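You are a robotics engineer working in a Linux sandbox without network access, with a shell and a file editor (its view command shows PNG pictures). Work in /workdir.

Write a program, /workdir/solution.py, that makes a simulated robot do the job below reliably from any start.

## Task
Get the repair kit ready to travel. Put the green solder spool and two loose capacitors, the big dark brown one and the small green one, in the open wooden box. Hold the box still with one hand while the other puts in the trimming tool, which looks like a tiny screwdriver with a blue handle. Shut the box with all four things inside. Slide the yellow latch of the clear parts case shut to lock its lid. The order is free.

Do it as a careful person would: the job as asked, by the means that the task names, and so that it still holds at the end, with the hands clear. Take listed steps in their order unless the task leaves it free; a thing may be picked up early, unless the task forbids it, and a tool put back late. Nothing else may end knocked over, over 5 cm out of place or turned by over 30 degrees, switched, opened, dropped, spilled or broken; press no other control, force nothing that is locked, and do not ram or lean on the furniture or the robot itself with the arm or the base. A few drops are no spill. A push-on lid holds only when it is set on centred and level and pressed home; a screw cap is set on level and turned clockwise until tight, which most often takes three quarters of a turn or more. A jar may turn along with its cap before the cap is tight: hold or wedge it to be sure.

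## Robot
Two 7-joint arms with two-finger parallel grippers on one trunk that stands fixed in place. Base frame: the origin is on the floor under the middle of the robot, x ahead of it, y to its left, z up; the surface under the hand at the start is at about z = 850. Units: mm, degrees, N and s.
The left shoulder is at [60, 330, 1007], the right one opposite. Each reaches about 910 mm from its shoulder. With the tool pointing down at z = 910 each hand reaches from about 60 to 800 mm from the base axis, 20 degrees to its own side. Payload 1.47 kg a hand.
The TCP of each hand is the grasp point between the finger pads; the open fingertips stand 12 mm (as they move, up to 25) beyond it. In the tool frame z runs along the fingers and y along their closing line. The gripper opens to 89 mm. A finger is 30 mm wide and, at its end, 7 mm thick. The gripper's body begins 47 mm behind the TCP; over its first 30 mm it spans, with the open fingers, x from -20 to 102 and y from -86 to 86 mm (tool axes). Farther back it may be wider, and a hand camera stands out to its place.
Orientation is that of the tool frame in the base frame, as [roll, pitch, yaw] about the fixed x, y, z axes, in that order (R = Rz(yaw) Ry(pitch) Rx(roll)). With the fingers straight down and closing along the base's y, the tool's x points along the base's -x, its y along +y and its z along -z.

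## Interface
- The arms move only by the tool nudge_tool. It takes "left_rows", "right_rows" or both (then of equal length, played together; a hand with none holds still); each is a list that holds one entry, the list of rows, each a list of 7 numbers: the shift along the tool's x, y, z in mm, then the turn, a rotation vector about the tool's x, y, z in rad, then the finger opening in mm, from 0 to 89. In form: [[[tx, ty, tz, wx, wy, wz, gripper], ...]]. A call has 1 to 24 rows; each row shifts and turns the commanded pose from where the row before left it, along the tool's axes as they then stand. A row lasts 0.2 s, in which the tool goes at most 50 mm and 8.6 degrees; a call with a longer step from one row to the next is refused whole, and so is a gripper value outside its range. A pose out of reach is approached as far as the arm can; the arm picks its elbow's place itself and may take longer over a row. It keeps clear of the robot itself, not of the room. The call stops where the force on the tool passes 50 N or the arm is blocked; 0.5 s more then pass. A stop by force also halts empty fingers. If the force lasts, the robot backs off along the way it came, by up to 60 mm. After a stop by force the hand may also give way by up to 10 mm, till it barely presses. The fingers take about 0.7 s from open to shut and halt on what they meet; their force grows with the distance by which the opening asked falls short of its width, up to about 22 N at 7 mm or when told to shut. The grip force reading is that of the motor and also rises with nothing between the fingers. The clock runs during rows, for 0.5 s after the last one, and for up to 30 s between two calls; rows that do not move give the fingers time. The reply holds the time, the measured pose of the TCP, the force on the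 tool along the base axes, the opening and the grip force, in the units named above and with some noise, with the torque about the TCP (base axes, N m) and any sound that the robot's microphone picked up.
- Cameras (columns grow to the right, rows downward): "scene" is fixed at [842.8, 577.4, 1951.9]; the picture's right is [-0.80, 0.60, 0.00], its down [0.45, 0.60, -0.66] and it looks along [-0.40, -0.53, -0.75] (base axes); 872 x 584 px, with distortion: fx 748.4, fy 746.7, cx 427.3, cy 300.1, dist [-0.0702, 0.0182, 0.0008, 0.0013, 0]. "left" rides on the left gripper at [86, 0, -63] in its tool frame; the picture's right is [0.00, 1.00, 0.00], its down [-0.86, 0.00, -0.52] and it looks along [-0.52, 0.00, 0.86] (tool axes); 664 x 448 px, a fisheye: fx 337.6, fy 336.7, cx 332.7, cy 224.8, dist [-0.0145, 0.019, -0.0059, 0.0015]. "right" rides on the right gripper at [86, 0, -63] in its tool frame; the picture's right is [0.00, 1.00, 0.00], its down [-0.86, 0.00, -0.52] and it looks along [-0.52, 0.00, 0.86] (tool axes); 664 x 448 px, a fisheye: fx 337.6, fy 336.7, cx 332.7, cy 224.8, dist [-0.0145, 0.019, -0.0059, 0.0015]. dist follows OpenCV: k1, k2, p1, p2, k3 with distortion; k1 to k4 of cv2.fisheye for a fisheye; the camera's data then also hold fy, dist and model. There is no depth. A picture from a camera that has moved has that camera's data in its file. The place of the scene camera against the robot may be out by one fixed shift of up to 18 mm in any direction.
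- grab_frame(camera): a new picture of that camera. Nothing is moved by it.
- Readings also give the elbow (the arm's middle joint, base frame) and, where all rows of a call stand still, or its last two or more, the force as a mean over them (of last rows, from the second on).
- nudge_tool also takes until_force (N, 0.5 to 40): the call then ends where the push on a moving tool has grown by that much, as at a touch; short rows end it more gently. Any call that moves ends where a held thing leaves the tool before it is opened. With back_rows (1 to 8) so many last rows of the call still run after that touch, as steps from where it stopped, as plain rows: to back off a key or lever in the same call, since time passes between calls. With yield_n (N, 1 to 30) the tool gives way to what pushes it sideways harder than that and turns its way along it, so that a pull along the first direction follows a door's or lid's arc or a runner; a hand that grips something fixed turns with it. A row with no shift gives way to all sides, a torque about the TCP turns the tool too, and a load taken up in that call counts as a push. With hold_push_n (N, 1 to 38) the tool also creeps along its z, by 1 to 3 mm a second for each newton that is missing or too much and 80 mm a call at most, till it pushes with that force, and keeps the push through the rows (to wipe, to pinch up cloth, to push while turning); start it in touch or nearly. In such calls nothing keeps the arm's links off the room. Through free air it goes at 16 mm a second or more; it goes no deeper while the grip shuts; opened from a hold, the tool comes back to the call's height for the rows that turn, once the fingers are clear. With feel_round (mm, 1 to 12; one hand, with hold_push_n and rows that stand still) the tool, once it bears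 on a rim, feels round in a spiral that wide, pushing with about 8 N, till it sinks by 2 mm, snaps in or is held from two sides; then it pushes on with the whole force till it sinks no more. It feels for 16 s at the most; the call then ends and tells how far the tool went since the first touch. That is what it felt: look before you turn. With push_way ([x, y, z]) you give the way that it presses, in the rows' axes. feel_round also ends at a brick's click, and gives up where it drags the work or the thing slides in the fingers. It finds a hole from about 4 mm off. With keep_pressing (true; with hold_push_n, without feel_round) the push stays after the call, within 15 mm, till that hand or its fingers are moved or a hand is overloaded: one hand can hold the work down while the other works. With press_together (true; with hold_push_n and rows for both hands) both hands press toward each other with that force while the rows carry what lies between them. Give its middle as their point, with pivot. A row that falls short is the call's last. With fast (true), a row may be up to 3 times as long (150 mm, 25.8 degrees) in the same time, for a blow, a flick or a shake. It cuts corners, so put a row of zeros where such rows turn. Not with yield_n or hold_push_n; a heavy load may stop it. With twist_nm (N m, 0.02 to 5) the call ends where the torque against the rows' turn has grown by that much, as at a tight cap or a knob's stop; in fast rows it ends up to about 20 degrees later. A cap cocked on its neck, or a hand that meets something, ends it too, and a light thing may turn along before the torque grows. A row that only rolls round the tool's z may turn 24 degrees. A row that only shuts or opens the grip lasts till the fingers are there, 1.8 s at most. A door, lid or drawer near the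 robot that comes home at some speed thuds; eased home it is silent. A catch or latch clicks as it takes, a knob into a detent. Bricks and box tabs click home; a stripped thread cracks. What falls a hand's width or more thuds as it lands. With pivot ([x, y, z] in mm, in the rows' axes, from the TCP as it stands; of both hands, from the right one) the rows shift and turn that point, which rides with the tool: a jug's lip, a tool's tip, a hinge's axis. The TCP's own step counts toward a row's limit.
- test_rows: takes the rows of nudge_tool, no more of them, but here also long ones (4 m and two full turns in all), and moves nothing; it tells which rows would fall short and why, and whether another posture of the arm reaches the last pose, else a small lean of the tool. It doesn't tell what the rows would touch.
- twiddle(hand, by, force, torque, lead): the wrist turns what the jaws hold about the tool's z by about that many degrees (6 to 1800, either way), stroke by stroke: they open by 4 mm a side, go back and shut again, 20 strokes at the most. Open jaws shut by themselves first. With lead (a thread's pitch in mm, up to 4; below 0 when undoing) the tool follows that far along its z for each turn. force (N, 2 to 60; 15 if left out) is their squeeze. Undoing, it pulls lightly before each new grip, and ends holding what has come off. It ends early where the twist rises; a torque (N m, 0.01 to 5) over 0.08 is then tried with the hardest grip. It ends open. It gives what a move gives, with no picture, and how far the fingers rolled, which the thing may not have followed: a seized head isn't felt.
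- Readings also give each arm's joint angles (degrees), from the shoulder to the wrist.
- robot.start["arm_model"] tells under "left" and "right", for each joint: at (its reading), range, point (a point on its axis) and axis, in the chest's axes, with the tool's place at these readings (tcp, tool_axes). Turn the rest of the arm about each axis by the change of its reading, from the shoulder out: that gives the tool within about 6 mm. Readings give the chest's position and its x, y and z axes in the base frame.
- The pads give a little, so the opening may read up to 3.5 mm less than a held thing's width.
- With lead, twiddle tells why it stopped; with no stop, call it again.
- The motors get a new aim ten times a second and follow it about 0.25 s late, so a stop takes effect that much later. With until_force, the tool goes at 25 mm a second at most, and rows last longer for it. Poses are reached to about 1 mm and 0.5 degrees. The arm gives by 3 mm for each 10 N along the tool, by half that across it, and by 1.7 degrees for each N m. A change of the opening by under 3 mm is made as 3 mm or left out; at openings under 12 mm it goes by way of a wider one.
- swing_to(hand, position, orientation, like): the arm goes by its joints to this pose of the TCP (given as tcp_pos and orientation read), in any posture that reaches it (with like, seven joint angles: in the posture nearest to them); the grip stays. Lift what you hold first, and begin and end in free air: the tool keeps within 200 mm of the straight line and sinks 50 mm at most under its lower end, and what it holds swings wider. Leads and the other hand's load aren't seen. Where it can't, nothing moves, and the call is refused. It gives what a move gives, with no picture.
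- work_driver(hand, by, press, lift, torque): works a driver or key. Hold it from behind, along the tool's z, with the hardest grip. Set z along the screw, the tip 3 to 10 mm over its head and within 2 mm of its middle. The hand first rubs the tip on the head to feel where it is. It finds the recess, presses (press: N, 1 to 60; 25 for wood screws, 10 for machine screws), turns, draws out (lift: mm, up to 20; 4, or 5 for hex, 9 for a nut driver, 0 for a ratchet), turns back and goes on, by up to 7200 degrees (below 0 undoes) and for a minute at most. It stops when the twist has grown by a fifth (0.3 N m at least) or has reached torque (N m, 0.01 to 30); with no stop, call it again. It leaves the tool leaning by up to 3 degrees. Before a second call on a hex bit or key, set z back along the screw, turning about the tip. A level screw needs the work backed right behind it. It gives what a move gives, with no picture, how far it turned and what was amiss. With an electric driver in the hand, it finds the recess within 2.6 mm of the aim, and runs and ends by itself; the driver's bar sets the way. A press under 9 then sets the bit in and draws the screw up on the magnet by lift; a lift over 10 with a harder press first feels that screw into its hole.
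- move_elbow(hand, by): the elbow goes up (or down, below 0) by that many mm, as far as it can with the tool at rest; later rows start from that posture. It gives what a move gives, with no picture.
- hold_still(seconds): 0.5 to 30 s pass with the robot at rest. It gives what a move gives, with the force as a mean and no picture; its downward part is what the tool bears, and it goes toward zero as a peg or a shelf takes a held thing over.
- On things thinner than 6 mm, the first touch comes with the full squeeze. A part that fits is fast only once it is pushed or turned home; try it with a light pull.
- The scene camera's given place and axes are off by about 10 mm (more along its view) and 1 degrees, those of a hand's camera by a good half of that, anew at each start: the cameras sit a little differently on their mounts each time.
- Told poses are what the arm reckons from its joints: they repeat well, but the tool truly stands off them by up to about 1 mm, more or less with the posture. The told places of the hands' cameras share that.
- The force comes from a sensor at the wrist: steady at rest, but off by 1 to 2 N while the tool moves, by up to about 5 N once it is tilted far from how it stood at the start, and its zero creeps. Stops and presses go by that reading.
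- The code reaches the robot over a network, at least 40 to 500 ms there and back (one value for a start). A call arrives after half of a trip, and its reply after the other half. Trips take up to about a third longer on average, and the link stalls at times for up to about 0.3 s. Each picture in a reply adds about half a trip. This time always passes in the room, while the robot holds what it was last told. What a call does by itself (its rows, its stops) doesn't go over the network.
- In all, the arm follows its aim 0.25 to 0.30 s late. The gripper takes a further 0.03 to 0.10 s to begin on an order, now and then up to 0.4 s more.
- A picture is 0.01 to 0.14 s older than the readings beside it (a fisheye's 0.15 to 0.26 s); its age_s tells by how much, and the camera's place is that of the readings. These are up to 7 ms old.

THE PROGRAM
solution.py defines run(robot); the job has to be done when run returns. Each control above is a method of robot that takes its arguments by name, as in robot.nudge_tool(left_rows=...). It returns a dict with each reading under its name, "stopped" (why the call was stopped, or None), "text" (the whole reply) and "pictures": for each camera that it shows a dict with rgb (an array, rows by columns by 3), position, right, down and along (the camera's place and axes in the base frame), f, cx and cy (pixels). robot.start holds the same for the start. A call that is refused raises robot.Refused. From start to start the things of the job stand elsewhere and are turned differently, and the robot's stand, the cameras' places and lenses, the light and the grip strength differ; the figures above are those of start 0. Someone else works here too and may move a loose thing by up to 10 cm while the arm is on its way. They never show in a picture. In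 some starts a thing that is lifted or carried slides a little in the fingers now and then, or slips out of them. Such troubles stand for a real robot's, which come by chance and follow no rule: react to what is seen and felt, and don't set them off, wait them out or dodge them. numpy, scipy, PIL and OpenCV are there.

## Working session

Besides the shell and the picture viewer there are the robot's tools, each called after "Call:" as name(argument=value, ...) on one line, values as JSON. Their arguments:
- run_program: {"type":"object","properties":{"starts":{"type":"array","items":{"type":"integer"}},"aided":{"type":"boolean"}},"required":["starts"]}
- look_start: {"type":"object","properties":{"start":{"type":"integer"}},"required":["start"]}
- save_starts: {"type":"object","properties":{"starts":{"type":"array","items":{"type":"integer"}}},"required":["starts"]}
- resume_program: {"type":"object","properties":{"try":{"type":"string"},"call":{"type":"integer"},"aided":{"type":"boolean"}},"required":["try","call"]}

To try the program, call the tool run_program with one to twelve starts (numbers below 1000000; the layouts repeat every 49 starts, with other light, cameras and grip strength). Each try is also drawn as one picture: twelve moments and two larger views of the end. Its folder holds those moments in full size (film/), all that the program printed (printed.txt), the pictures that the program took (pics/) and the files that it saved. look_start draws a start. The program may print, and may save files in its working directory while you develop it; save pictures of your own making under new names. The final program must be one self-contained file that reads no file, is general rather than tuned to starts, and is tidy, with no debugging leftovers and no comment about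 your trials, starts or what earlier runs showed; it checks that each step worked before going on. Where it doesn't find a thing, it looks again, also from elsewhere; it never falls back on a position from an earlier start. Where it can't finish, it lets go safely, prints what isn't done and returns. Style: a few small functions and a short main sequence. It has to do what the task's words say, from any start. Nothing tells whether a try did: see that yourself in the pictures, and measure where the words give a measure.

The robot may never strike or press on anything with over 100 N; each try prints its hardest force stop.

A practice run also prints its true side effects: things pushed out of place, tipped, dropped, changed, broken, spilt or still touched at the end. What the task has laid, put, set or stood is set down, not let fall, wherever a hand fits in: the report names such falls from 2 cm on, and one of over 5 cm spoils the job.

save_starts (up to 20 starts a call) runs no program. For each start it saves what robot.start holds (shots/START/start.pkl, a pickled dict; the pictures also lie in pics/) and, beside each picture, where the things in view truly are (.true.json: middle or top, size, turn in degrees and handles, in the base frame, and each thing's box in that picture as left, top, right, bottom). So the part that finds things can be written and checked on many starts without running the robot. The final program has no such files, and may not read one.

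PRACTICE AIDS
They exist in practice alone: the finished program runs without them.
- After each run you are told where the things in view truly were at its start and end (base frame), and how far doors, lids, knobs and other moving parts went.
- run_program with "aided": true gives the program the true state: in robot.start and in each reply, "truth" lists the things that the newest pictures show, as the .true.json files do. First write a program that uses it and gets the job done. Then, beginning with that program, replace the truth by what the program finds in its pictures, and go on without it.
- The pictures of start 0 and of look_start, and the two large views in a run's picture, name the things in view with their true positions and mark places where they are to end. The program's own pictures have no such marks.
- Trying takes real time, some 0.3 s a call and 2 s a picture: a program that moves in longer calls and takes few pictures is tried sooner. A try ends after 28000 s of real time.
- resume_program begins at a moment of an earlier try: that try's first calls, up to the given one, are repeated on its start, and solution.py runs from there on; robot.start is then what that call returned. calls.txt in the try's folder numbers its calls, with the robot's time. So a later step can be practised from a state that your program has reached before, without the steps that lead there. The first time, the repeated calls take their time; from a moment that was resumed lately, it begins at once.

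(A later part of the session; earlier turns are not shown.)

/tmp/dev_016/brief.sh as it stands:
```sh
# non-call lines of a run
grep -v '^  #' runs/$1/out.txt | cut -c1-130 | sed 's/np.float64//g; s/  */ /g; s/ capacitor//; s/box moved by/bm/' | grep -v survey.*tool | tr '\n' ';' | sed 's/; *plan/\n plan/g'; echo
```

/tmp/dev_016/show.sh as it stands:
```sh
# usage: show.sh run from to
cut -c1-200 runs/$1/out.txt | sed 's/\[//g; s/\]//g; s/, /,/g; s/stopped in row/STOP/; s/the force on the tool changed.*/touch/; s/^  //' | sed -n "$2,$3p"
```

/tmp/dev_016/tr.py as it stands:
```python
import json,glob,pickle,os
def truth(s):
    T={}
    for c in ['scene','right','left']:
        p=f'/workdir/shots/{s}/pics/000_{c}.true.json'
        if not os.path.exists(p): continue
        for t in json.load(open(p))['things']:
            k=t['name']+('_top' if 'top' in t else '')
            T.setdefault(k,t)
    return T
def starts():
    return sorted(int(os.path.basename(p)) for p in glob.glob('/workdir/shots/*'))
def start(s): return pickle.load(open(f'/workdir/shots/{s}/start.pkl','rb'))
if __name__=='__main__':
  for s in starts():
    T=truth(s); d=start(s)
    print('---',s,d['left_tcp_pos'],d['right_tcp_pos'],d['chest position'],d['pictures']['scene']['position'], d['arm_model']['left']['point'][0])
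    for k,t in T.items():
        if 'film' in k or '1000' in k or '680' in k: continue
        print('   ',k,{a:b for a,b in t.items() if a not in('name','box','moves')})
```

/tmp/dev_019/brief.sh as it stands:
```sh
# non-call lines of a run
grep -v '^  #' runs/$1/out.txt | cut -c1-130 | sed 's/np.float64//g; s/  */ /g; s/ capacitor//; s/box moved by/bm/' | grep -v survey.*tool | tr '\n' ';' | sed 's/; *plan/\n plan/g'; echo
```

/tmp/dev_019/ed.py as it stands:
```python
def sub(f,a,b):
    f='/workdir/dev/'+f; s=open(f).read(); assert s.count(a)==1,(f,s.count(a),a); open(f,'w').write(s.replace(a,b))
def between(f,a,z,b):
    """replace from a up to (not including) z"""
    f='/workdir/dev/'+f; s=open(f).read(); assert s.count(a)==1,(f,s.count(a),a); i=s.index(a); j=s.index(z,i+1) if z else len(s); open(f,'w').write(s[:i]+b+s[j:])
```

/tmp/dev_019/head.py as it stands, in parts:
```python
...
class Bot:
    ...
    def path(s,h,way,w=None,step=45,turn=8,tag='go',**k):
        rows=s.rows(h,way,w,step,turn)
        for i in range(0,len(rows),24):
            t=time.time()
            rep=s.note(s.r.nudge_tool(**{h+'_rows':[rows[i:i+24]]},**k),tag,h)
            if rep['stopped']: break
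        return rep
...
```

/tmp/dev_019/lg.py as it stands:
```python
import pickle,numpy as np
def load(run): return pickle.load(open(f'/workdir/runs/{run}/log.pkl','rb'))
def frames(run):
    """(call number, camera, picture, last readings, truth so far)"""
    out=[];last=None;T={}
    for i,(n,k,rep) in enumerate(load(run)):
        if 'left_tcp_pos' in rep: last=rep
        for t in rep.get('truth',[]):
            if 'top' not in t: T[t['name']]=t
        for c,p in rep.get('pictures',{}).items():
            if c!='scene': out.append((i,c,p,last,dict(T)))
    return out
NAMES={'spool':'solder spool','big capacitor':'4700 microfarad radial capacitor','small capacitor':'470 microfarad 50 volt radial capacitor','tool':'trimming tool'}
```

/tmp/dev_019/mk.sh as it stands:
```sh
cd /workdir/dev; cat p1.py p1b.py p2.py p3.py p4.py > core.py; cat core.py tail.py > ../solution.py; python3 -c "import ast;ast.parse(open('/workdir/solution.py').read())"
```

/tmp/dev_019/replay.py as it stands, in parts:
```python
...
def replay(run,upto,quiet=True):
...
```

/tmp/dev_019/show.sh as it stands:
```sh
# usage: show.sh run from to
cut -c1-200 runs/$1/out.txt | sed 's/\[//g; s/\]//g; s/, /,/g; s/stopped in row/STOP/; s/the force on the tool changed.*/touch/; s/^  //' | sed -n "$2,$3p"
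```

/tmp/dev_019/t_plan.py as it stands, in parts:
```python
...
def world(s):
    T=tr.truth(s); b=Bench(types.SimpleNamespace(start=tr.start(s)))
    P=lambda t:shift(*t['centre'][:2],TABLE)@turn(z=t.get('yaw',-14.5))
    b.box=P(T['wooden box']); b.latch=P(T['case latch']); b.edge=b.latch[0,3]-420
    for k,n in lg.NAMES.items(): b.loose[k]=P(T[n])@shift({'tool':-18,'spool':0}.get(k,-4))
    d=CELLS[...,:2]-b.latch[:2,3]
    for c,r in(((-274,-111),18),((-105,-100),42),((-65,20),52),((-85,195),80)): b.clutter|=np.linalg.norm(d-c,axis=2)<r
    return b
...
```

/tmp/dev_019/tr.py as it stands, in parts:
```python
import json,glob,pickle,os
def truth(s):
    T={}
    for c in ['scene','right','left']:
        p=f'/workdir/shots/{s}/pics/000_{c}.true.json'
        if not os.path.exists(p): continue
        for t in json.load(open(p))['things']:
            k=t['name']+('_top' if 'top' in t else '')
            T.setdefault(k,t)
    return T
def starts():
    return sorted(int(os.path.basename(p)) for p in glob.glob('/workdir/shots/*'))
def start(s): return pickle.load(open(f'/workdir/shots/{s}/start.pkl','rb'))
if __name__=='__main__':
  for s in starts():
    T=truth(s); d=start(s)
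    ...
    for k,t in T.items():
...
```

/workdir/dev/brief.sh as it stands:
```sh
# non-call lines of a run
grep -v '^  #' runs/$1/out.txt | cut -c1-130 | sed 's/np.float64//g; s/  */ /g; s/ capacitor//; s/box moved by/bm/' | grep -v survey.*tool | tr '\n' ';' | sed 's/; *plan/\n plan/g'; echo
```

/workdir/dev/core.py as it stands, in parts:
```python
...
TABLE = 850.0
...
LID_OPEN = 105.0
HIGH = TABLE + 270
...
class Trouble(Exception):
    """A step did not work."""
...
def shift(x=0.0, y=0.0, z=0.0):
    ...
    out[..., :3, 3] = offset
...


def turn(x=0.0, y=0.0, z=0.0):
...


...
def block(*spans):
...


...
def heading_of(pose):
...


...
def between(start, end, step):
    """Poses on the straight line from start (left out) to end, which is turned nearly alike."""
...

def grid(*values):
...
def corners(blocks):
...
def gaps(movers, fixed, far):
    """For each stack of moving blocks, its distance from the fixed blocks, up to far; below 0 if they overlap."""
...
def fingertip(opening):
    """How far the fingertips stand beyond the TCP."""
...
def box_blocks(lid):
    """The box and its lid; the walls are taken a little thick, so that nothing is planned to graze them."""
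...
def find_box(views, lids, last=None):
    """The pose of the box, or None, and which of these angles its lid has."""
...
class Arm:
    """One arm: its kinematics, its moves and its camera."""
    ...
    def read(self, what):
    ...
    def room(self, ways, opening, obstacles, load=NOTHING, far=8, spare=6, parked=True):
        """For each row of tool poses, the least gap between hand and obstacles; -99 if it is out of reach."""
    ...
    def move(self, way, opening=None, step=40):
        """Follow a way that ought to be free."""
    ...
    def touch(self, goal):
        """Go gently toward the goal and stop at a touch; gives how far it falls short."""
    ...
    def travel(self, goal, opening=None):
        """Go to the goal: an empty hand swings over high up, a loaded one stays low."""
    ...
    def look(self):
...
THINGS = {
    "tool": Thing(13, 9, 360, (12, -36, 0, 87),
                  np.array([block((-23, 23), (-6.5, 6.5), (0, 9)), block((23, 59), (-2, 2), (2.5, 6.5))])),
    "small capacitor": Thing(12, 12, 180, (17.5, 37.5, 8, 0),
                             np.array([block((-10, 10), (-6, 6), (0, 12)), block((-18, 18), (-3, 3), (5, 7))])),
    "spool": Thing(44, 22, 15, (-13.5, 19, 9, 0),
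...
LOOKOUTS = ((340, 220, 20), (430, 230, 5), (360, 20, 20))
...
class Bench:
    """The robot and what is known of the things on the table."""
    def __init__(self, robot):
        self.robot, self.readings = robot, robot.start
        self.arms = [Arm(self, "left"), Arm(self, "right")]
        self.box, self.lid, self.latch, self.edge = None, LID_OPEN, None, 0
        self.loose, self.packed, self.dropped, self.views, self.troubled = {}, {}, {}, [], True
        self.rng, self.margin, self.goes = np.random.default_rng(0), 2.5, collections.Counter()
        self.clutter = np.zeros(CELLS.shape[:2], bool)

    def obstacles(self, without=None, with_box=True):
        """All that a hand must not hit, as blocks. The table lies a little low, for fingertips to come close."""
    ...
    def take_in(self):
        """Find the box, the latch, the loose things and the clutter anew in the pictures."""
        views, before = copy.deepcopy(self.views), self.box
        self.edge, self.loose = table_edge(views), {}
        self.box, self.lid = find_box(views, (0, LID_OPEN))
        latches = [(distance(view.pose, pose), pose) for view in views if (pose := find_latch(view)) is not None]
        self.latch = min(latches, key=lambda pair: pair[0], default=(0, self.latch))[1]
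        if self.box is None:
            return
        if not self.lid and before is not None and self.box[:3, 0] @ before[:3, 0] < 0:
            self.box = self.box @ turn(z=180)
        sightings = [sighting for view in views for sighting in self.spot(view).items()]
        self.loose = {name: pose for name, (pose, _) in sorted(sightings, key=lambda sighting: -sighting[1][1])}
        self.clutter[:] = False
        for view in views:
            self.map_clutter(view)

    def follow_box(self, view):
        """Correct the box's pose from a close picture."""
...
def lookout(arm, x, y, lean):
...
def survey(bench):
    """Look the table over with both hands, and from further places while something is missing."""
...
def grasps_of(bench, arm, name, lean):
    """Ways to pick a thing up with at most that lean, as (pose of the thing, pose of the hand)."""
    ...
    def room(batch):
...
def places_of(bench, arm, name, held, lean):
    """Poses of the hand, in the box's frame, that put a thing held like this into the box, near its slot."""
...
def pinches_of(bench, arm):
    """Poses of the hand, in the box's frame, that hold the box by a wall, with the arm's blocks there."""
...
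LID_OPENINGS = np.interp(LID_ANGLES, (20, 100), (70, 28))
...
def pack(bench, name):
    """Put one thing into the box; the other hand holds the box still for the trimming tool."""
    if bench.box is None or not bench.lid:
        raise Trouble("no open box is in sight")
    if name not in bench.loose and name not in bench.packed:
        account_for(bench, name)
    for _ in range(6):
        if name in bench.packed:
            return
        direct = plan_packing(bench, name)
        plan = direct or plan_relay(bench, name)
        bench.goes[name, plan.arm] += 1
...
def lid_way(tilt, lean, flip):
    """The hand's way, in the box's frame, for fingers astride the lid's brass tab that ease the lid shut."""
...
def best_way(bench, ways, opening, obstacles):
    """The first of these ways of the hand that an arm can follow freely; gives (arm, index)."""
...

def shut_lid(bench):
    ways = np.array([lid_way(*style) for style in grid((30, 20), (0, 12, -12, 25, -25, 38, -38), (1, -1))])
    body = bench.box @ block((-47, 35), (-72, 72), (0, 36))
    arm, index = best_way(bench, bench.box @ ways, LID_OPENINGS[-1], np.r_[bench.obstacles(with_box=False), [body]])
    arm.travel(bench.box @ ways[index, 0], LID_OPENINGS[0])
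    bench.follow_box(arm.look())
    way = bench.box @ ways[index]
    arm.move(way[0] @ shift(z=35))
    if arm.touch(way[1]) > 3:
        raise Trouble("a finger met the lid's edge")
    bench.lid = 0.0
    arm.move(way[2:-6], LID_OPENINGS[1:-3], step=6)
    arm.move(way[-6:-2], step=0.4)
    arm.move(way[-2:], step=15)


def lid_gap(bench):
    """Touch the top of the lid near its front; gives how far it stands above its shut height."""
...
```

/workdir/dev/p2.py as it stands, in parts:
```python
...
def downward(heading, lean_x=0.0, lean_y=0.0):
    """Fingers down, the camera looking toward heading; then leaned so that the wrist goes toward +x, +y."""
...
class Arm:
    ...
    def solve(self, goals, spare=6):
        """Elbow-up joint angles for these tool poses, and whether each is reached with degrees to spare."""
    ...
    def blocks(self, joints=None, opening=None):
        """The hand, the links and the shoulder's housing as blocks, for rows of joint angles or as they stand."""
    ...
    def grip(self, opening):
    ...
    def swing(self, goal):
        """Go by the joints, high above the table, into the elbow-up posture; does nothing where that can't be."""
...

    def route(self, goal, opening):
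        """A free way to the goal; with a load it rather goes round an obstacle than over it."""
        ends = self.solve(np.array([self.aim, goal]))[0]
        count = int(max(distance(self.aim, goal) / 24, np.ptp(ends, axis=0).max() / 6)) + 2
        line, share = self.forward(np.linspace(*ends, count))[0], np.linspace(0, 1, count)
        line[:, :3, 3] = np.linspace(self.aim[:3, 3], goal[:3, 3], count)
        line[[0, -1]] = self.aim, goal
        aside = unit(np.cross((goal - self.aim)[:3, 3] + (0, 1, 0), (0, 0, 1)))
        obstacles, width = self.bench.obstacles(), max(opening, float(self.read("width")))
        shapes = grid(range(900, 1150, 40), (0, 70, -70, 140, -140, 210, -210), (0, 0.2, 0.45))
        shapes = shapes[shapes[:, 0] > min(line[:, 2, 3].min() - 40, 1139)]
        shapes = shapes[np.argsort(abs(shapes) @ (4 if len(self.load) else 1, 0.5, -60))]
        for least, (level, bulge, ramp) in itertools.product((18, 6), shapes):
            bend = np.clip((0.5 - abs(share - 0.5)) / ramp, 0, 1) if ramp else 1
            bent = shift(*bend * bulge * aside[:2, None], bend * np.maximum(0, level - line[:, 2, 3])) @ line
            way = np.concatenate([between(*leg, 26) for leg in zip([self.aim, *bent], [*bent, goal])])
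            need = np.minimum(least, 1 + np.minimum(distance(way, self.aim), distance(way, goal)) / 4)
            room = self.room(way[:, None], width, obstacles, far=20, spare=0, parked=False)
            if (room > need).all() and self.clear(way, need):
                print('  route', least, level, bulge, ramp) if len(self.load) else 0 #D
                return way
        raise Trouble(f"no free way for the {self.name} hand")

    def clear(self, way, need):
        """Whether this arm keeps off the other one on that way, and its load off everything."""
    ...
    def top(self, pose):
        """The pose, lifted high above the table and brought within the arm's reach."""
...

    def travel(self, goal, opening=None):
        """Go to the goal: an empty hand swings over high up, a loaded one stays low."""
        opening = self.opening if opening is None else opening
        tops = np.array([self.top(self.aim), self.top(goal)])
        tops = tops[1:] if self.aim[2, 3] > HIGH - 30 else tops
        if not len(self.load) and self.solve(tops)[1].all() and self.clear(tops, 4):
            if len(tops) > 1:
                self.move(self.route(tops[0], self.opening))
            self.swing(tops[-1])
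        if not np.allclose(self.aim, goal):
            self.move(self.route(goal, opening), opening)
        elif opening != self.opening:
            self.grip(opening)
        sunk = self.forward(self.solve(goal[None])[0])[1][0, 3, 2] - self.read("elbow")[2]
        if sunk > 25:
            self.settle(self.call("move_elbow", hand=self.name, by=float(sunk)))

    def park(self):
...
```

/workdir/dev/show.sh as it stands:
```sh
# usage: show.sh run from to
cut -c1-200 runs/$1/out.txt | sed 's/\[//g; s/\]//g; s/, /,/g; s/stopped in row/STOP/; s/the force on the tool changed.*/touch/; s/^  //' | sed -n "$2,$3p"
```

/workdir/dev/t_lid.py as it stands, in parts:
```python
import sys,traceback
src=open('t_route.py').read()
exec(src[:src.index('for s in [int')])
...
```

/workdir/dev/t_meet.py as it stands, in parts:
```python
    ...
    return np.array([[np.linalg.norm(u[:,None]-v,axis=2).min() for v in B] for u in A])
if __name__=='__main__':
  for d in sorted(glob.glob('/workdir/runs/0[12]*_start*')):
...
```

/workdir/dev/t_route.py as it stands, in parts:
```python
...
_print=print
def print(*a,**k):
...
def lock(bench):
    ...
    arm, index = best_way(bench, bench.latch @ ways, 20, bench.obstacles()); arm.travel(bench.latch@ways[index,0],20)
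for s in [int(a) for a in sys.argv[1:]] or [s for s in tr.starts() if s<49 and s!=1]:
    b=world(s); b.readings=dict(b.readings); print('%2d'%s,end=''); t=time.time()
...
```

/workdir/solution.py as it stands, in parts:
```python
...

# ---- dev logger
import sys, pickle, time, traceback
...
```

```bash
cd /workdir; ls shots/1 shots/50 shots/99 shots/1/pics 2>/dev/null | head -30; python3 - <<'E'
import sys; sys.path.insert(0,'/workdir/dev')
import tr,cv2,numpy as np,json,glob
for s in (1,50,99):
    try:
        T=tr.truth(s); print(s,{k:v for k,v in T.items() if 'box' in k})
    except Exception as e: print(s,e)
ims=[]
for f in sorted(glob.glob('shots/1/pics/*.png')): 
    im=cv2.imread(f); print(f,im.shape); ims.append(cv2.resize(im,(664,448)))
cv2.imwrite('/tmp/a.png',np.vstack([np.hstack(ims[:2]),np.hstack([ims[2],ims[2]*0])]))
E
```

```text
shots/1:
pics
start.pkl

shots/1/pics:
000_left.json
000_left.png
000_left.true.json
000_right.json
000_right.png
000_right.true.json
000_scene.json
000_scene.png
000_scene.true.json

shots/50:
pics
start.pkl

shots/99:
pics
start.pkl
1 {'wooden box_top': {'name': 'wooden box', 'top': [306.0, 64.0, 893.0], 'size': [76.0, 124.0], 'yaw': -48.0}, 'wooden box': {'name': 'wooden box', 'centre': [306.0, 64.0, 880.0], 'size': [100.0, 150.0, 46.0], 'yaw': -48.0, 'tilt': 180, 'foot_top_z': [857.0, 903.0], 'box': [429, 243, 519, 308]}, 'wooden box lid': {'name': 'wooden box lid', 'centre': [307.0, 64.0, 853.0], 'handles': [[364.0, 45.0, 853.0]], 'moves': 'turns', 'axis': [0.74, 0.67, 0.0], 'pivot': [274.0, 100.0, 857.0], 'now': -0.0, 'shut_open': [0.0, 105.0], 'box': [431, 300, 513, 311]}}
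50 {'wooden box_top': {'name': 'wooden box', 'top': [306.0, 64.0, 893.0], 'size': [76.0, 124.0], 'yaw': -48.0}, 'wooden box': {'name': 'wooden box', 'centre': [306.0, 64.0, 880.0], 'size': [100.0, 150.0, 46.0], 'yaw': -48.0, 'tilt': 180, 'foot_top_z': [857.0, 903.0], 'box': [423, 226, 528, 302]}, 'wooden box lid': {'name': 'wooden box lid', 'centre': [307.0, 64.0, 853.0], 'handles': [[364.0, 45.0, 853.0]], 'moves': 'turns', 'axis': [0.74, 0.67, 0.0], 'pivot': [274.0, 100.0, 857.0], 'now': -0.0, 'shut_open': [0.0, 105.0], 'box': [425, 292, 521, 305]}}
99 {'wooden box_top': {'name': 'wooden box', 'top': [306.0, 64.0, 893.0], 'size': [76.0, 124.0], 'yaw': -48.0}, 'wooden box': {'name': 'wooden box', 'centre': [306.0, 64.0, 880.0], 'size': [100.0, 150.0, 46.0], 'yaw': -48.0, 'tilt': 180, 'foot_top_z': [857.0, 903.0], 'box': [293, 403, 421, 491]}, 'wooden box lid': {'name': 'wooden box lid', 'centre': [307.0, 64.0, 853.0], 'handles': [[364.0, 45.0, 853.0]], 'moves': 'turns', 'axis': [0.74, 0.67, 0.0], 'pivot': [274.0, 100.0, 857.0], 'now': -0.0, 'shut_open': [0.0, 105.0], 'box': [301, 487, 418, 494]}}
shots/1/pics/000_left.png (448, 664, 3)
shots/1/pics/000_right.png (448, 664, 3)
shots/1/pics/000_scene.png (584, 872, 3)
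```

View /tmp/a.png

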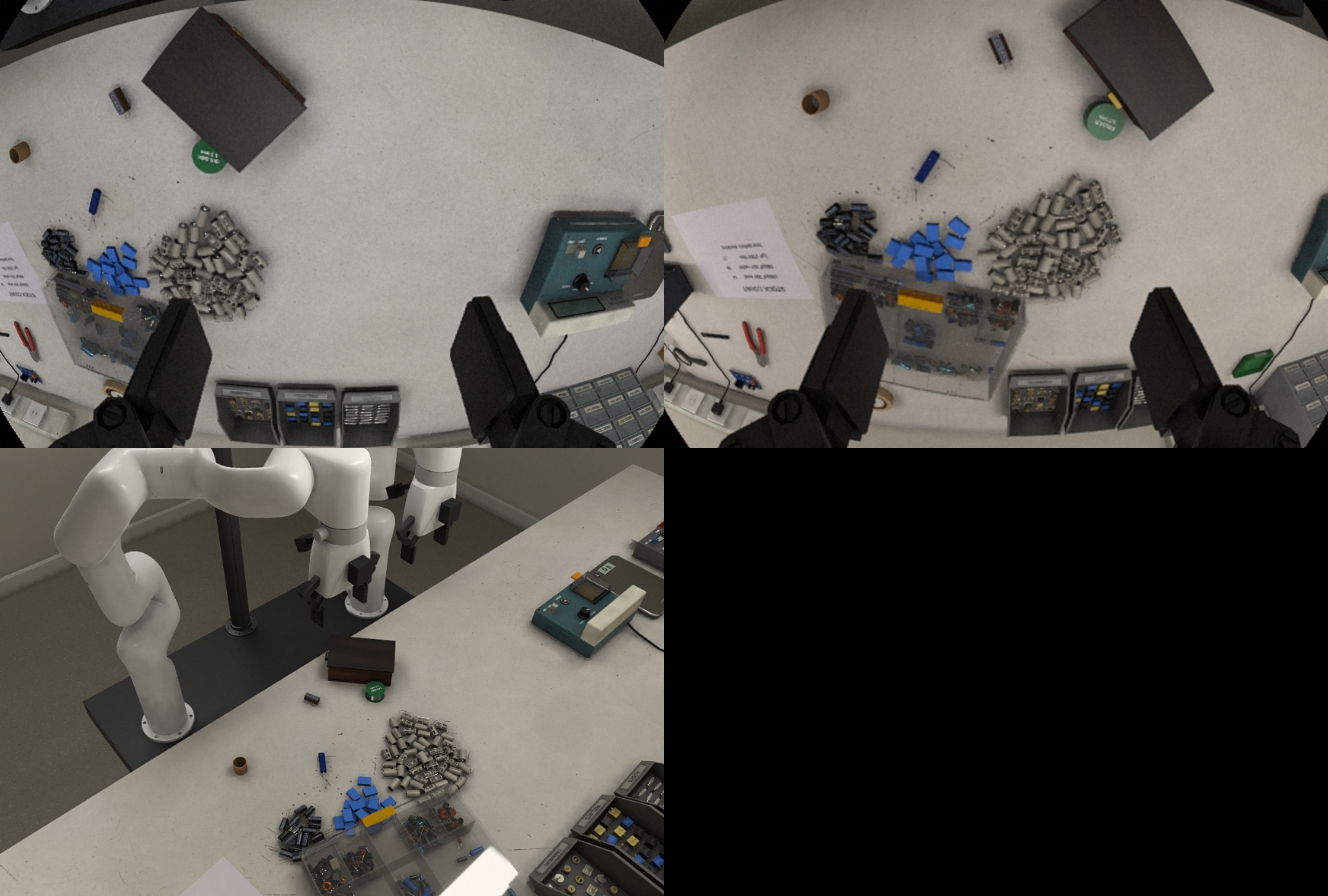

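```bash
cd /workdir/dev; cat > /tmp/e.py <<'E'
import sys; sys.path.insert(0,'/workdir/dev')
from ed import *
between('p4.py','def shut_lid(bench)','    arm.move(way[0] @ shift(z=35))','''def plan_lid(bench):
    ways = np.array([lid_way(*style) for style in grid((30, 20), (0, 12, -12, 25, -25, 38, -38), (1, -1))])
    body = bench.box @ block((-47, 35), (-72, 72), (0, 36))
    arm, index = best_way(bench, bench.box @ ways, LID_OPENINGS[-1], np.r_[bench.obstacles(with_box=False), [body]])
    return arm, ways[index]


def reopen_lid(bench):
    """Lift a lid that has fallen shut too early."""
    arm, way = plan_lid(bench)
    arm.travel(bench.box @ way[-1], LID_OPENINGS[-1])
    bench.follow_box(arm.look())
    way = bench.box @ way[::-1]
    arm.move(way[1])
    if arm.touch(way[2]) > 3:
        raise Trouble("a finger met something in front of the box")
    arm.move(way[3:-1], LID_OPENINGS[::-1], step=3)
    bench.lid = LID_OPEN
    arm.move(way[-1], step=15)
    survey(bench)


def shut_lid(bench):
    arm, way = plan_lid(bench)
    arm.travel(bench.box @ way[0], LID_OPENINGS[0])
    bench.follow_box(arm.look())
    way = bench.box @ way
''')
sub('p4.py','''    if bench.box is None or not bench.lid:
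''','''    if bench.box is not None and not bench.lid:
        reopen_lid(bench)
    if bench.box is None or not bench.lid:
''')
sub('p3.py','''        views, before = copy.deepcopy(self.views), self.box
''','''        views = copy.deepcopy(self.views)
''')
sub('p3.py','find_box(views, (0, LID_OPEN))','find_box(views, (LID_OPEN,) if self.front is None else (0, LID_OPEN))')
sub('p3.py','''        if not self.lid and before is not None and self.box[:3, 0] @ before[:3, 0] < 0:
            self.box = self.box @ turn(z=180)
''','''        if not self.lid and self.box[:3, 0] @ self.front < 0:
            self.box = self.box @ turn(z=180)
        self.front = self.box[:3, 0]
''')
sub('p3.py','self.box, self.lid, self.latch, self.edge = None, LID_OPEN, None, 0','self.box, self.front, self.lid, self.latch, self.edge = None, None, LID_OPEN, None, 0')
E
python3 /tmp/e.py; sh mk.sh; cat > res.py <<'E'
"""usage: res.py run 'python run on self (the bench) after init' : builds a solution.py for resume_program"""
import sys; sys.path.insert(0,'/workdir/dev')
from lg import *
m=load(sys.argv[1])[0][2]
hook='''
_init=Bench.__init__
def _new(self,robot):
    now=robot.start; robot.start={**now,'arm_model':%r,'chest position':%r}; _init(self,robot)
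    for a in self.arms: a.opening=89.0 if a.read('width')>85 else float(round(float(a.read('width'))))
    %s
Bench.__init__=_new
'''%(m['arm_model'],m['chest position'],sys.argv[2])
open('/workdir/solution.py','w').write(open('/workdir/dev/core.py').read()+hook+open('/workdir/dev/tail.py').read())
E
python3 res.py 020_start28 "self.front=turn(z=158)[:3,0]; self.packed['tool']=shift(11.4,-36.1,FLOOR)@turn(z=87)"; tail -c 2500 ../solution.py | head -c 300
```

```text
7471, 0.1503], [0.7593, 0.6492, 0.0446], [-0.6498, 0.7601, 0.0003], [0.0003, 0.0006, -1.0]], 'slides': [False, False, False, False, False, False, False], 'tcp': [364.7, -142.9, 132.9], 'tool_axes': [[-1.0, 0.0001, -0.0003], [0.0001, 1.0, 0.0006], [0.0003, 0.0006, -1.0]]}},'chest position':[0.0, 0.0,
```

Call:
resume_program(try="020_start28", call=99)

```text
start 28: the program ran to its end; ended at 599 s after 188 calls; force stops 0; side effects: none; picture: runs/022_start28/film.png
truly, at the start (base frame, mm): solder spool middle [346.0, -115.0, 861.0], turned 107.0 degrees; wooden box top [256.0, 178.0, 860.0], turned 148.0 degrees; 4700 microfarad radial capacitor middle [330.0, -50.0, 859.0], turned 29.0 degrees; wooden box middle [256.0, 178.0, 873.0], turned 148.0 degrees; 470 microfarad 50 volt radial capacitor middle [240.0, -249.0, 856.0], turned -7.0 degrees; trimming tool middle [402.0, -171.0, 854.0], turned 5.0 degrees; wooden box lid middle [311.0, 145.0, 942.0], turned to 105.0 degrees (shut 0.0, open 105.0); case latch middle [574.0, -249.0, 907.0], slid to 0.0 (shut 12.0, open 0.0); 1000 microfarad axial capacitor middle [450.0, -84.0, 857.0], turned -14.0 degrees; 1000 microfarad axial capacitor middle [473.0, -119.0, 857.0], turned -26.0 degrees; 1000 microfarad axial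 capacitor middle [425.0, -48.0, 857.0], turned -27.0 degrees; 1000 microfarad axial capacitor middle [448.0, -64.0, 858.0], turned -14.0 degrees; 1000 microfarad axial capacitor middle [476.0, -104.0, 860.0], turned 157.0 degrees; 1000 microfarad axial capacitor middle [492.0, -135.0, 860.0], turned 46.0 degrees; 1000 microfarad axial capacitor middle [474.0, -75.0, 857.0], turned -25.0 degrees; film capacitor middle [486.0, -194.0, 854.0], turned -136.0 degrees
truly, at the end (base frame, mm): solder spool middle [274.0, 95.0, 871.0], turned -141.0 degrees; wooden box top [271.0, 116.0, 860.0], turned 156.0 degrees; 4700 microfarad radial capacitor middle [330.0, -50.0, 859.0], turned 29.0 degrees; wooden box middle [271.0, 116.0, 873.0], turned 156.0 degrees; 470 microfarad 50 volt radial capacitor middle [234.0, 92.0, 866.0], turned 156.0 degrees; trimming tool middle [248.0, 150.0, 864.0], turned -114.0 degrees; wooden box lid middle [329.0, 90.0, 942.0], turned to 105.0 degrees (shut 0.0, open 105.0); case latch middle [590.0, -252.0, 907.0], slid to 12.5 (shut 12.0, open 0.0); parts scale tare button middle [439.0, 745.0, 869.0], slid to -0.0 (shut 0.0, open 2.0); alcohol pump dish middle [400.0, -1050.0, 929.0], slid to -0.0 (shut 0.0, open 7.0)
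truly, parts that move: wooden box lid turns from 0 (shut) to 105 (open) degrees: 105 at the start, -0 to 105 on the way, 105 at the end; case latch slides from 12 (shut) to 0 (open) mm: 0 at the start, 0 to 12.5 on the way, 12.5 at the end; parts scale tare button slides from 0 (shut) to 2 (open) mm: -0 at the start, -0 to -0 on the way, -0 at the end; tester switch slides from 0 (shut) to 14 (open) mm: 0 at the start, 0 to 0 on the way, 0 at the end; alcohol pump dish slides from 0 (shut) to 7 (open) mm: -0 at the start, -0 to -0 on the way, -0 at the end; parts case lid turns from 0 (shut) to 180 (open) degrees: -0 at the start, -0 to -0 on the way, -0 at the end
pack: no free way for the left hand
pack: no free way for the left hand
pack: no free way for the right hand
pack: no free way for the right hand
Not done: the big capacitor is not in the box; the box is not shut
cpu 82 calls 189
```

```bash
cd /workdir; sh dev/brief.sh 022_start28 | cut -c1-420; grep -n "reopen" runs/022_start28/out.txt | cut -c1-150; n=$(grep -n "no free way" runs/022_start28/out.txt | head -1| cut -d: -f1); sh dev/show.sh 022_start28 $((n-8)) $((n+3)) | cut -c1-150
```

```text
 survey 160 (0.91, 298) {'sma': (236.0, -248.0, 171), 'big': (326.0, -51.0, 29), 'spo': (345.0, -114.0, 99), 'box': (262.0, 120.0; bm [-1.2 0.3] -0.3 (1.0, 132); survey 160 (0.94, 451) {'sma': (237.0, -248.0, 170), 'spo': (346.0, -114.0, 104), 'big': (326.0, -52.0, 29), 'box': (270.0, 116.
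 plan small right True [ 0. 0. -57.] [18. 37. 18.] None; seen small [ 236. -246.5] 172 off 2.0 2 doubt 0.037 ; route 18 900.0 -70.0 0.45; bm [ 0. -0.4] -0.4 (0.98, 190); down small [17.9 37.5 10. ] -180
 plan spool right True [ 0. 0. -57.] [-13. 18. 20.] None; seen spool [ 345. -114.5] -136 off 1.1 0 doubt 0.027 ; route 18 900.0 -140.0 0.2; bm [-0.4 -0.2] 0.2 (0.86, 220); down spool [-12.1 17.3 10.7] 180
 plan big left True [ 0. -0. -57.] [-10. -34. 22.] None;pack: no free way for the left hand; survey 160 (0.91, 465) {'big': (326.0, -51.0, 28), 'box': (270.0, 116.0, 156), 'lat': (576.0, -250.0, -15)} []
 plan big left True [ 0. 0. -57.] [-10. -34. 22.] None;pack: no free way for the left hand; survey 160 (0.93, 455) {'big': (326.0, -51.0, 28), 'box': (270.0, 117.0, 156), 'lat': (576.0, -250.0, -15)} []
 plan big right True [ 0. -0. -57.] [-10. -35. 23.] None;pack: no free way for the right hand; survey 160 (0.93, 468) {'big': (326.0, -51.0, 28), 'box': (270.0, 116.0, 156), 'lat': (577.0, -250.0, -15)} []
 plan big right True [ 0. 0. -57.] [-10. -35. 22.] None;pack: no free way for the right hand; survey 160 (0.93, 455) {'big': (326.0, -51.0, 28), 'box': (270.0, 117.0, 156), 'lat': (577.0, -250.0, -15)} []; latch [16.4 0.9] slid 13.4;Not done: the big is not in the box; the box is not shut;cpu 82 calls 189;
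18:  # 23 248 reopen_lid>travel r [227.2, 164.0, 987.4] F [-0.2, -0.6, 0.4] w 70.0 q [78, -2, 4, 125, -47, 47, 37] 
19:  # 25 reopen_lid>look grab_frame right 
21:  # 26 251 pack>reopen_lid r [225.6, 155.2, 934.2] F [-0.1, -0.7, 0.6] w 70.0 q [77, 1, 4, 129, -54, 42, 45] 
22:  # 27 253 reopen_lid>touch r [237.5, 160.1, 918.2] F [-0.2, -0.8, 0.2] w 70.0 q [76, 4, 3, 129, -56, 40, 47] 
23:  # 28 259 pack>reopen_lid r [258.1, 151.3, 963.9] F [-0.3, -0.7, 0.2] w 64.0 q [74, -2, 2, 128, -49, 41, 37] 
24:  # 29 264 pack>reopen_lid r [301.1, 132.6, 1002.8] F [-0.4, -0.2, -0.2] w 45.2 q [72, -7, -7, 128, -14, 34, 4] 
25:  # 30 269 pack>reopen_lid r [350.2, 111.5, 1003.6] F [0.0, -0.2, -0.3] w 28.4 q [71, -5, -18, 124, 19, 40, -26] 
26:  # 31 271 pack>reopen_lid r [347.2, 81.2, 1066.8] F [0.2, -0.3, -0.5] w 28.4 q [73, -13, -22, 122, 12, 49, -21] 
down spool -12.1  17.3  10.7 180
# 84 367 put_in>let_go r 273.8,95.9,885.8 F 0.2,0.1,-0.9 w 42.8 q 61,7,3,123,-3,50,-90 
# 85 368 let_go>grip r 273.7,95.8,886.0 F 0.1,0.1,0.1 w 50.0 q 61,7,3,123,-3,50,-90 
# 86 370 pack>put_in r 273.5,93.5,978.9 F 0.1,-0.2,0.1 w 50.0 q 60,0,4,115,-3,64,-90 
plan big capacitor left True   0.  -0. -57. -10. -34.  22. None
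# 87 372 park>travel r 273.2,93.8,1119.1 F 0.2,-0.1,0.2 w 50.0 q 59,0,5,93,-2,87,-91 
# 88 377 travel>swing r 100.3,-799.6,1119.8 F 0.1,0.2,0.3 w 50.0 q -77,0,-8,92,0,88,5 
# 89 382 travel>swing l 326.7,-51.8,1120.0 F -0.1,0.2,0.1 w 88.8 q 41,-2,14,93,0,88,83 
pack: no free way for the left hand
# 90 390 travel>swing l 99.1,800.4,1120.2 F -0.3,0.1,0.2 w 88.8 q -31,0,-54,92,0,88,5 
# 91 394 travel>swing l 340.5,219.8,1129.4 F -0.2,0.3,-0.2 w 88.8 q 17,-16,0,105,6,110,-143 
# 93 survey>look_around grab_frame left 
```

```bash
cd /workdir/dev; cat > /tmp/t1.py <<'E'
import sys; sys.path.insert(0,'/workdir/dev')
import replay as R; from replay import *; import core
src=open('/workdir/solution.py').read(); exec(src[src.index('_init=Bench'):src.index('# ---- dev logger')],core.__dict__)
from core import *
np.set_printoptions(precision=1,suppress=True,linewidth=170)
goals=[]; r0=Arm.route
def route(s,g,o): goals.append((s,g,o)); return r0(s,g,o)
Arm.route=route
b=replay('022_start28',89); a,g,o=[x for x in goals if x[1][2,3]<1000][-1]
print(g[:3,3],heading_of(g),o,a.read('width'))
for z in (0,10,20,40,60,100,150):
    w=(shift(z=z)@g)[None,None]
    print(z,a.room(w,o,b.obstacles(),far=30),a.room(w,88.8,b.obstacles(),far=30))
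E
python3 /tmp/t1.py
```

```text
[326.  -51.7 931. ] 28.555620057581734 32 88.8
0 [10.] [0.9]
10 [10.] [2.5]
20 [10.] [4.1]
40 [12.4] [8.3]
60 [26.5] [15.9]
100 [30.] [30.]
150 [30.] [30.]
```

```bash
cd /workdir/dev; cat > /tmp/e.py <<'E'
import sys; sys.path.insert(0,'/workdir/dev')
from ed import *
between('p2.py','    def travel(self','        sunk =','''    def travel(self, goal, opening=None):
        """Go to the goal: an empty hand swings over high up, a loaded one stays low."""
        opening = self.opening if opening is None else opening
        tops = np.array([self.top(self.aim), self.top(goal)])
        tops = tops[1:] if self.aim[2, 3] > HIGH - 30 else tops
        if not len(self.load) and self.solve(tops)[1].all() and self.clear(tops, 4):
            if len(tops) > 1:
                self.move(self.route(tops[0]))
            self.swing(tops[-1])
        if opening < self.opening:
            self.grip(opening)
        if not np.allclose(self.aim, goal):
            self.move(self.route(goal))
        if opening > self.opening:
            self.grip(opening)
''')
sub('p2.py','def route(self, goal, opening):','def route(self, goal):')
sub('p2.py','''self.bench.obstacles(), max(opening, float(self.read("width")))''','''self.bench.obstacles(), float(self.read("width"))''')
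E
python3 /tmp/e.py; sh mk.sh; cat > t_rand.py <<'E'
"""random layouts through the kinematic dry run; usage: t_rand.py seed0 seed1"""
import sys,traceback
src=open('t_route.py').read()
exec(src[:src.index('for s in [int')])
def rand_world(seed):
    r=np.random.default_rng(seed); S=[s for s in tr.starts() if s<49 and s!=1]
    b=world(int(r.choice(S))); b.readings=dict(b.readings); b.loose={}; box0=b.box; b.box=None
    while True:
        o=world(int(r.choice(S))).box; box=shift(*o[:2,3]+r.normal(0,35,2),TABLE)@turn(z=r.uniform(0,360))
        if min(c[:,0].min() for c in corners(box@box_blocks(105)[:1]))>b.edge+5 and gaps((box@box_blocks(105))[None],b.obstacles()[1:],50)[0]>20 and np.linalg.norm(box[:2,3]-(60,330))>225: break
    b.box=box
    for k in THINGS:
        while True:
            p=shift(r.uniform(b.edge+25,500),r.uniform(-385,140),TABLE)@turn(z=r.uniform(0,360))
            if gaps((p@THINGS[k].blocks)[None],b.obstacles()[1:],50)[0]>28 and np.linalg.norm(p[:2,3]-(60,-330))>165: break
        b.loose[k]=p
    return b
if __name__=='__main__':
  out=[]
  def print(*a,**k):
    if a[0]=='  plan' and not a[3]: out.append('relay '+a[1][:3])
  for s in range(int(sys.argv[1]),int(sys.argv[2])):
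    b=rand_world(s); t=time.time(); out.clear(); info=str([*b.box[:2,3].round().tolist(),round(heading_of(b.box))])
    try:
        for a in b.arms: lookout(a,*LOOKOUTS[-1])
        for k in THINGS: pack(b,k)
        shut_lid(b); lid_gap(b); lock(b)
        for a in b.arms: a.park()
    except Trouble as e: out.append('TROUBLE %s %s %s'%(e,k[:3],[f.name for f in traceback.extract_tb(e.__traceback__)][1:-1]))
    _print(s,info,'%.0fs'%(time.time()-t),*out,flush=True)
E
export OMP_NUM_THREADS=1 OPENBLAS_NUM_THREADS=1; (timeout 560 python3 t_rand.py 0 40 > /tmp/r0.txt 2>&1 &) ; timeout 560 python3 t_rand.py 40 80 > /tmp/r1.txt 2>&1; sleep 5; cat /tmp/r0.txt /tmp/r1.txt | wc -l;  cat /tmp/r0.txt /tmp/r1.txt | grep -v '[0-9]s$'
```

```text
64
10 [348.0, 219.0, -92] 86s relay too
13 [286.0, 220.0, 94] 1s TROUBLE no way to get the tool into the box too ['pack']
19 [374.0, 188.0, 22] 41s relay too
25 [306.0, -6.0, 132] 22s relay too
29 [253.0, 187.0, 95] 15s TROUBLE no free way for the right hand too ['pack', 'put_in', 'travel']
30 [379.0, -1.0, -147] 1s TROUBLE no way to get the tool into the box too ['pack']
31 [397.0, 235.0, 64] 114s relay too
32 [332.0, 12.0, 116] 3s TROUBLE no way to get the small capacitor into the box sma ['pack']
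52 [502.0, 136.0, 2] 15s relay too
58 [486.0, 164.0, 50] 26s relay too
66 [291.0, 157.0, 158] 232s TROUBLE no way to get the tool into the box too ['pack']
```

```bash
cd /workdir/dev; cat > t_r3.py <<'E'
import sys,cv2
src=open('t_rand.py').read(); exec(src[:src.index("if __name__")])
print=_print
ims=[]
for s in map(int,sys.argv[1:]):
    b=rand_world(s)
    im=np.full((520,900,3),255,np.uint8); px=lambda p: np.c_[450-p[:,1],560-p[:,0]].astype(np.int32)
    for c in corners(b.obstacles()[1:]): cv2.polylines(im,[cv2.convexHull(px(c))],True,(0,0,0),1)
    for k,p in b.loose.items():
        n=[len(list(grasps_of(b,a,k,34))) for a in b.arms]; cv2.putText(im,k[:3]+str(n),tuple(px(p[None,:3,3])[0].tolist()),0,.45,(0,0,255),1)
    cv2.putText(im,str(s),(10,20),0,.7,(255,0,0),2); ims.append(im[:,50:800])
while len(ims)%2: ims.append(ims[0]*0)
cv2.imwrite('/tmp/a.png',np.vstack([np.hstack(ims[i:i+2]) for i in range(0,len(ims),2)]))
E
python3 t_r3.py 13 30 32 66
```

```text
(no output)
```

View /tmp/a.png

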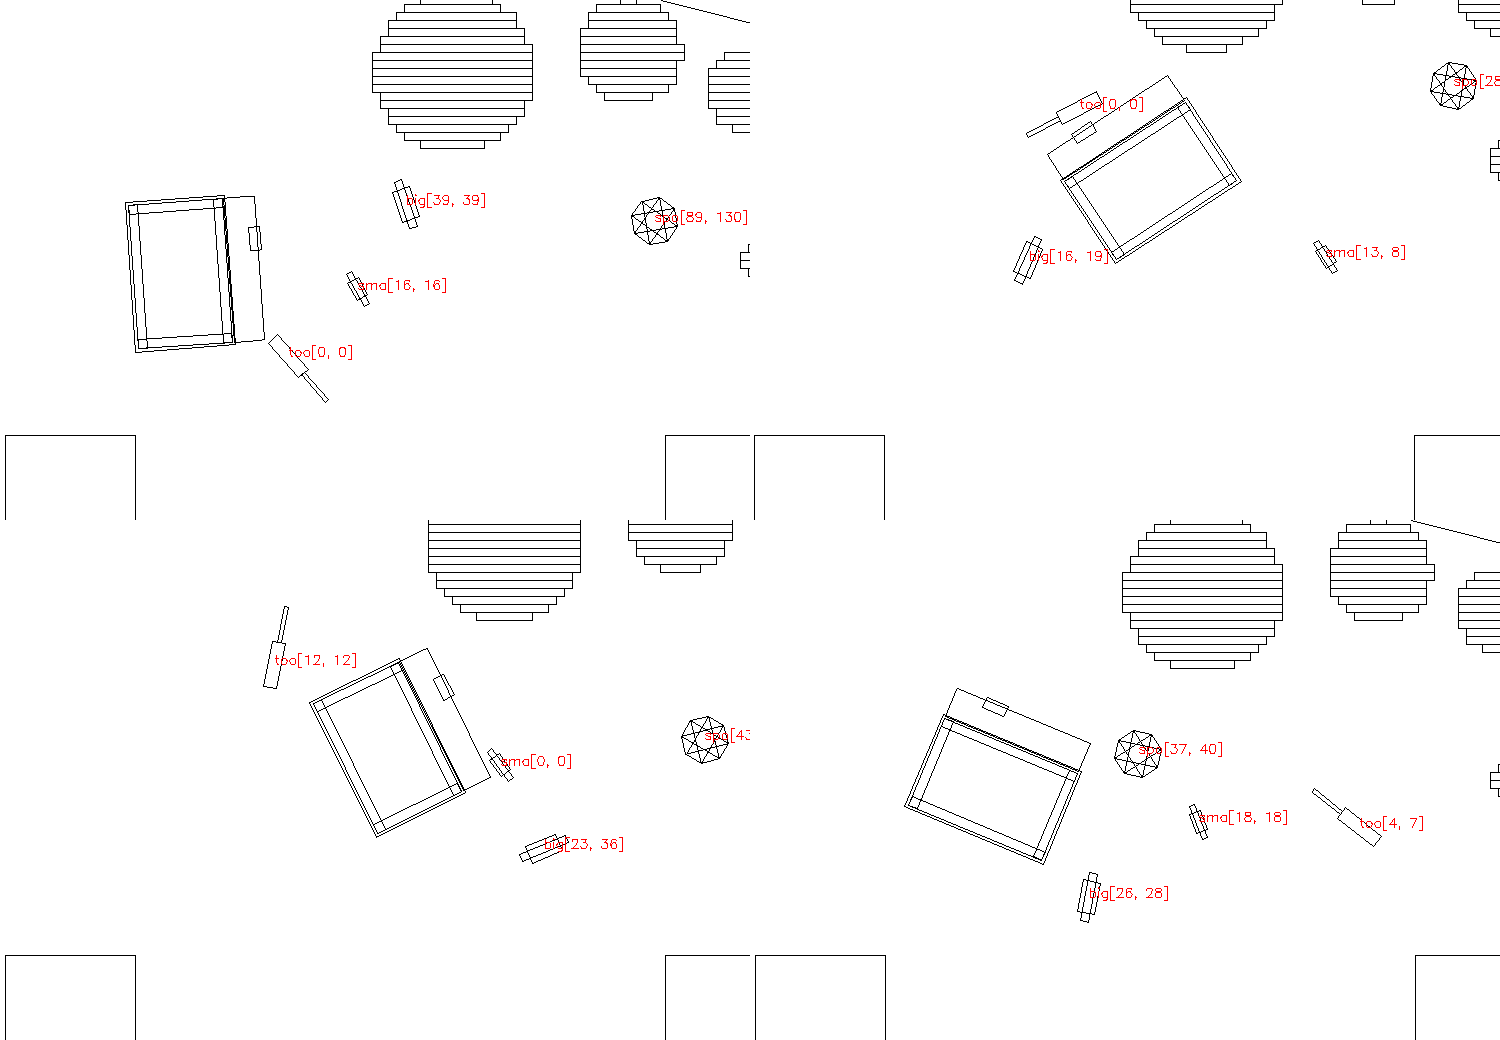

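```bash
cd /workdir/dev; cat > t_r4.py <<'E'
import sys,cv2
src=open('t_rand.py').read(); exec(src[:src.index("if __name__")])
print=_print
for s in map(int,sys.argv[1:]):
    b=rand_world(s); name='tool'
    for a in b.arms: a.swing(shift(100, a.side * 800, HIGH) @ downward(a.side * -90))
    print(s,b.box[:2,3],heading_of(b.box),b.loose[name][:2,3],heading_of(b.loose[name]))
    for arm in b.arms:
        pin,bl=pinches_of(b,arm.other); print(' placer',arm.name,'pinches',len(pin),sorted({(round(p[0,3]/10),round(p[1,3]/10)) for p in pin}))
        for spin in (0,180):
          o=''
          for pitch in (-30,-20,-10,0,10,20,30):
            held=np.linalg.inv(turn(z=spin)@shift(-8*np.cos(np.radians(spin)),0,4.5)@downward(0,pitch)@shift(np.clip(pitch/2,-11,11),0,3-fingertip(13)))
            pl=list(itertools.islice(places_of(b,arm,name,held,22),16)); best=-99
            for place in pl if len(pin) else []:
                way = b.box @ shift(z=np.array([0, 40, 85])) @ place
                best=max(best,gaps(bl, arm.blocks(arm.solve(way)[0], 19).reshape(-1, 4, 4), 45).max())
            o+=' %d:%d/%.0f'%(pitch,len(pl),best)
          print('  spin',spin,o)
E
python3 t_r4.py 66 31 10
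```

```text
66 [291. 157.] 157.50895764136547 [ 253. -210.] 51.43847484338571
 placer left pinches 31 [(0, -7), (0, 7), (1, -7), (1, 7), (2, -7), (2, 7), (4, -4), (4, -3), (4, -2), (4, 2), (4, 3), (4, 4)]
  spin 0  -30:16/34 -20:16/30 -10:16/13 0:16/-1 10:16/-12 20:16/-21 30:16/-16
  spin 180  -30:15/-5 -20:16/-22 -10:16/-17 0:16/-12 10:16/-6 20:16/-3 30:16/0
 placer right pinches 49 [(0, 7), (1, 7), (2, 7), (4, -5), (4, -4), (4, -3), (4, -2), (4, 2), (4, 3), (4, 4), (4, 5)]
  spin 0  -30:16/40 -20:16/1 -10:16/-4 0:16/-10 10:16/-9 20:16/-9 30:16/7
  spin 180  -30:16/-4 -20:16/-8 -10:16/-14 0:16/-14 10:16/3 20:16/25 30:16/31
31 [397. 235.] 63.55085012383727 [ 495. -226.] -147.49991222544512
 placer left pinches 1 [(1, 7)]
  spin 0  -30:16/-59 -20:16/-77 -10:16/-93 0:16/-99 10:16/-99 20:16/-83 30:16/-78
  spin 180  -30:14/-61 -20:16/-94 -10:16/-99 0:16/-99 10:16/-92 20:16/-77 30:16/-67
 placer right pinches 59 [(0, -7), (0, 7), (1, -7), (1, 7), (2, -7), (2, 7), (4, -5), (4, -4), (4, -3), (4, -2), (4, 2), (4, 3), (4, 4)]
  spin 0  -30:16/38 -20:16/38 -10:16/27 0:16/13 10:16/2 20:16/-13 30:16/-11
  spin 180  -30:11/-8 -20:16/-16 -10:16/-5 0:16/-7 10:16/-2 20:16/8 30:16/24
10 [348. 219.] -91.59112402418253 [ 393. -216.] 101.67606617928466
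 placer left pinches 61 [(0, -7), (0, 7), (1, -7), (1, 7), (2, -7), (2, 7), (4, -5), (4, -4), (4, -3), (4, -2), (4, 2), (4, 3), (4, 4)]
  spin 0  -30:16/34 -20:16/32 -10:16/20 0:16/9 10:16/-0 20:16/-2 30:16/-8
  spin 180  -30:13/-3 -20:16/-9 -10:16/-7 0:16/-7 10:16/-1 20:16/15 30:16/17
 placer right pinches 61 [(0, -7), (0, 7), (1, -7), (1, 7), (2, -7), (2, 7), (4, -4), (4, -3), (4, -2), (4, 2), (4, 3), (4, 4), (4, 5)]
  spin 0  -30:16/33 -20:16/28 -10:16/18 0:16/1 10:16/-17 20:16/-26 30:16/-12
  spin 180  -30:16/-15 -20:16/-29 -10:16/-35 0:16/-45 10:16/-30 20:16/-11 30:16/2
```

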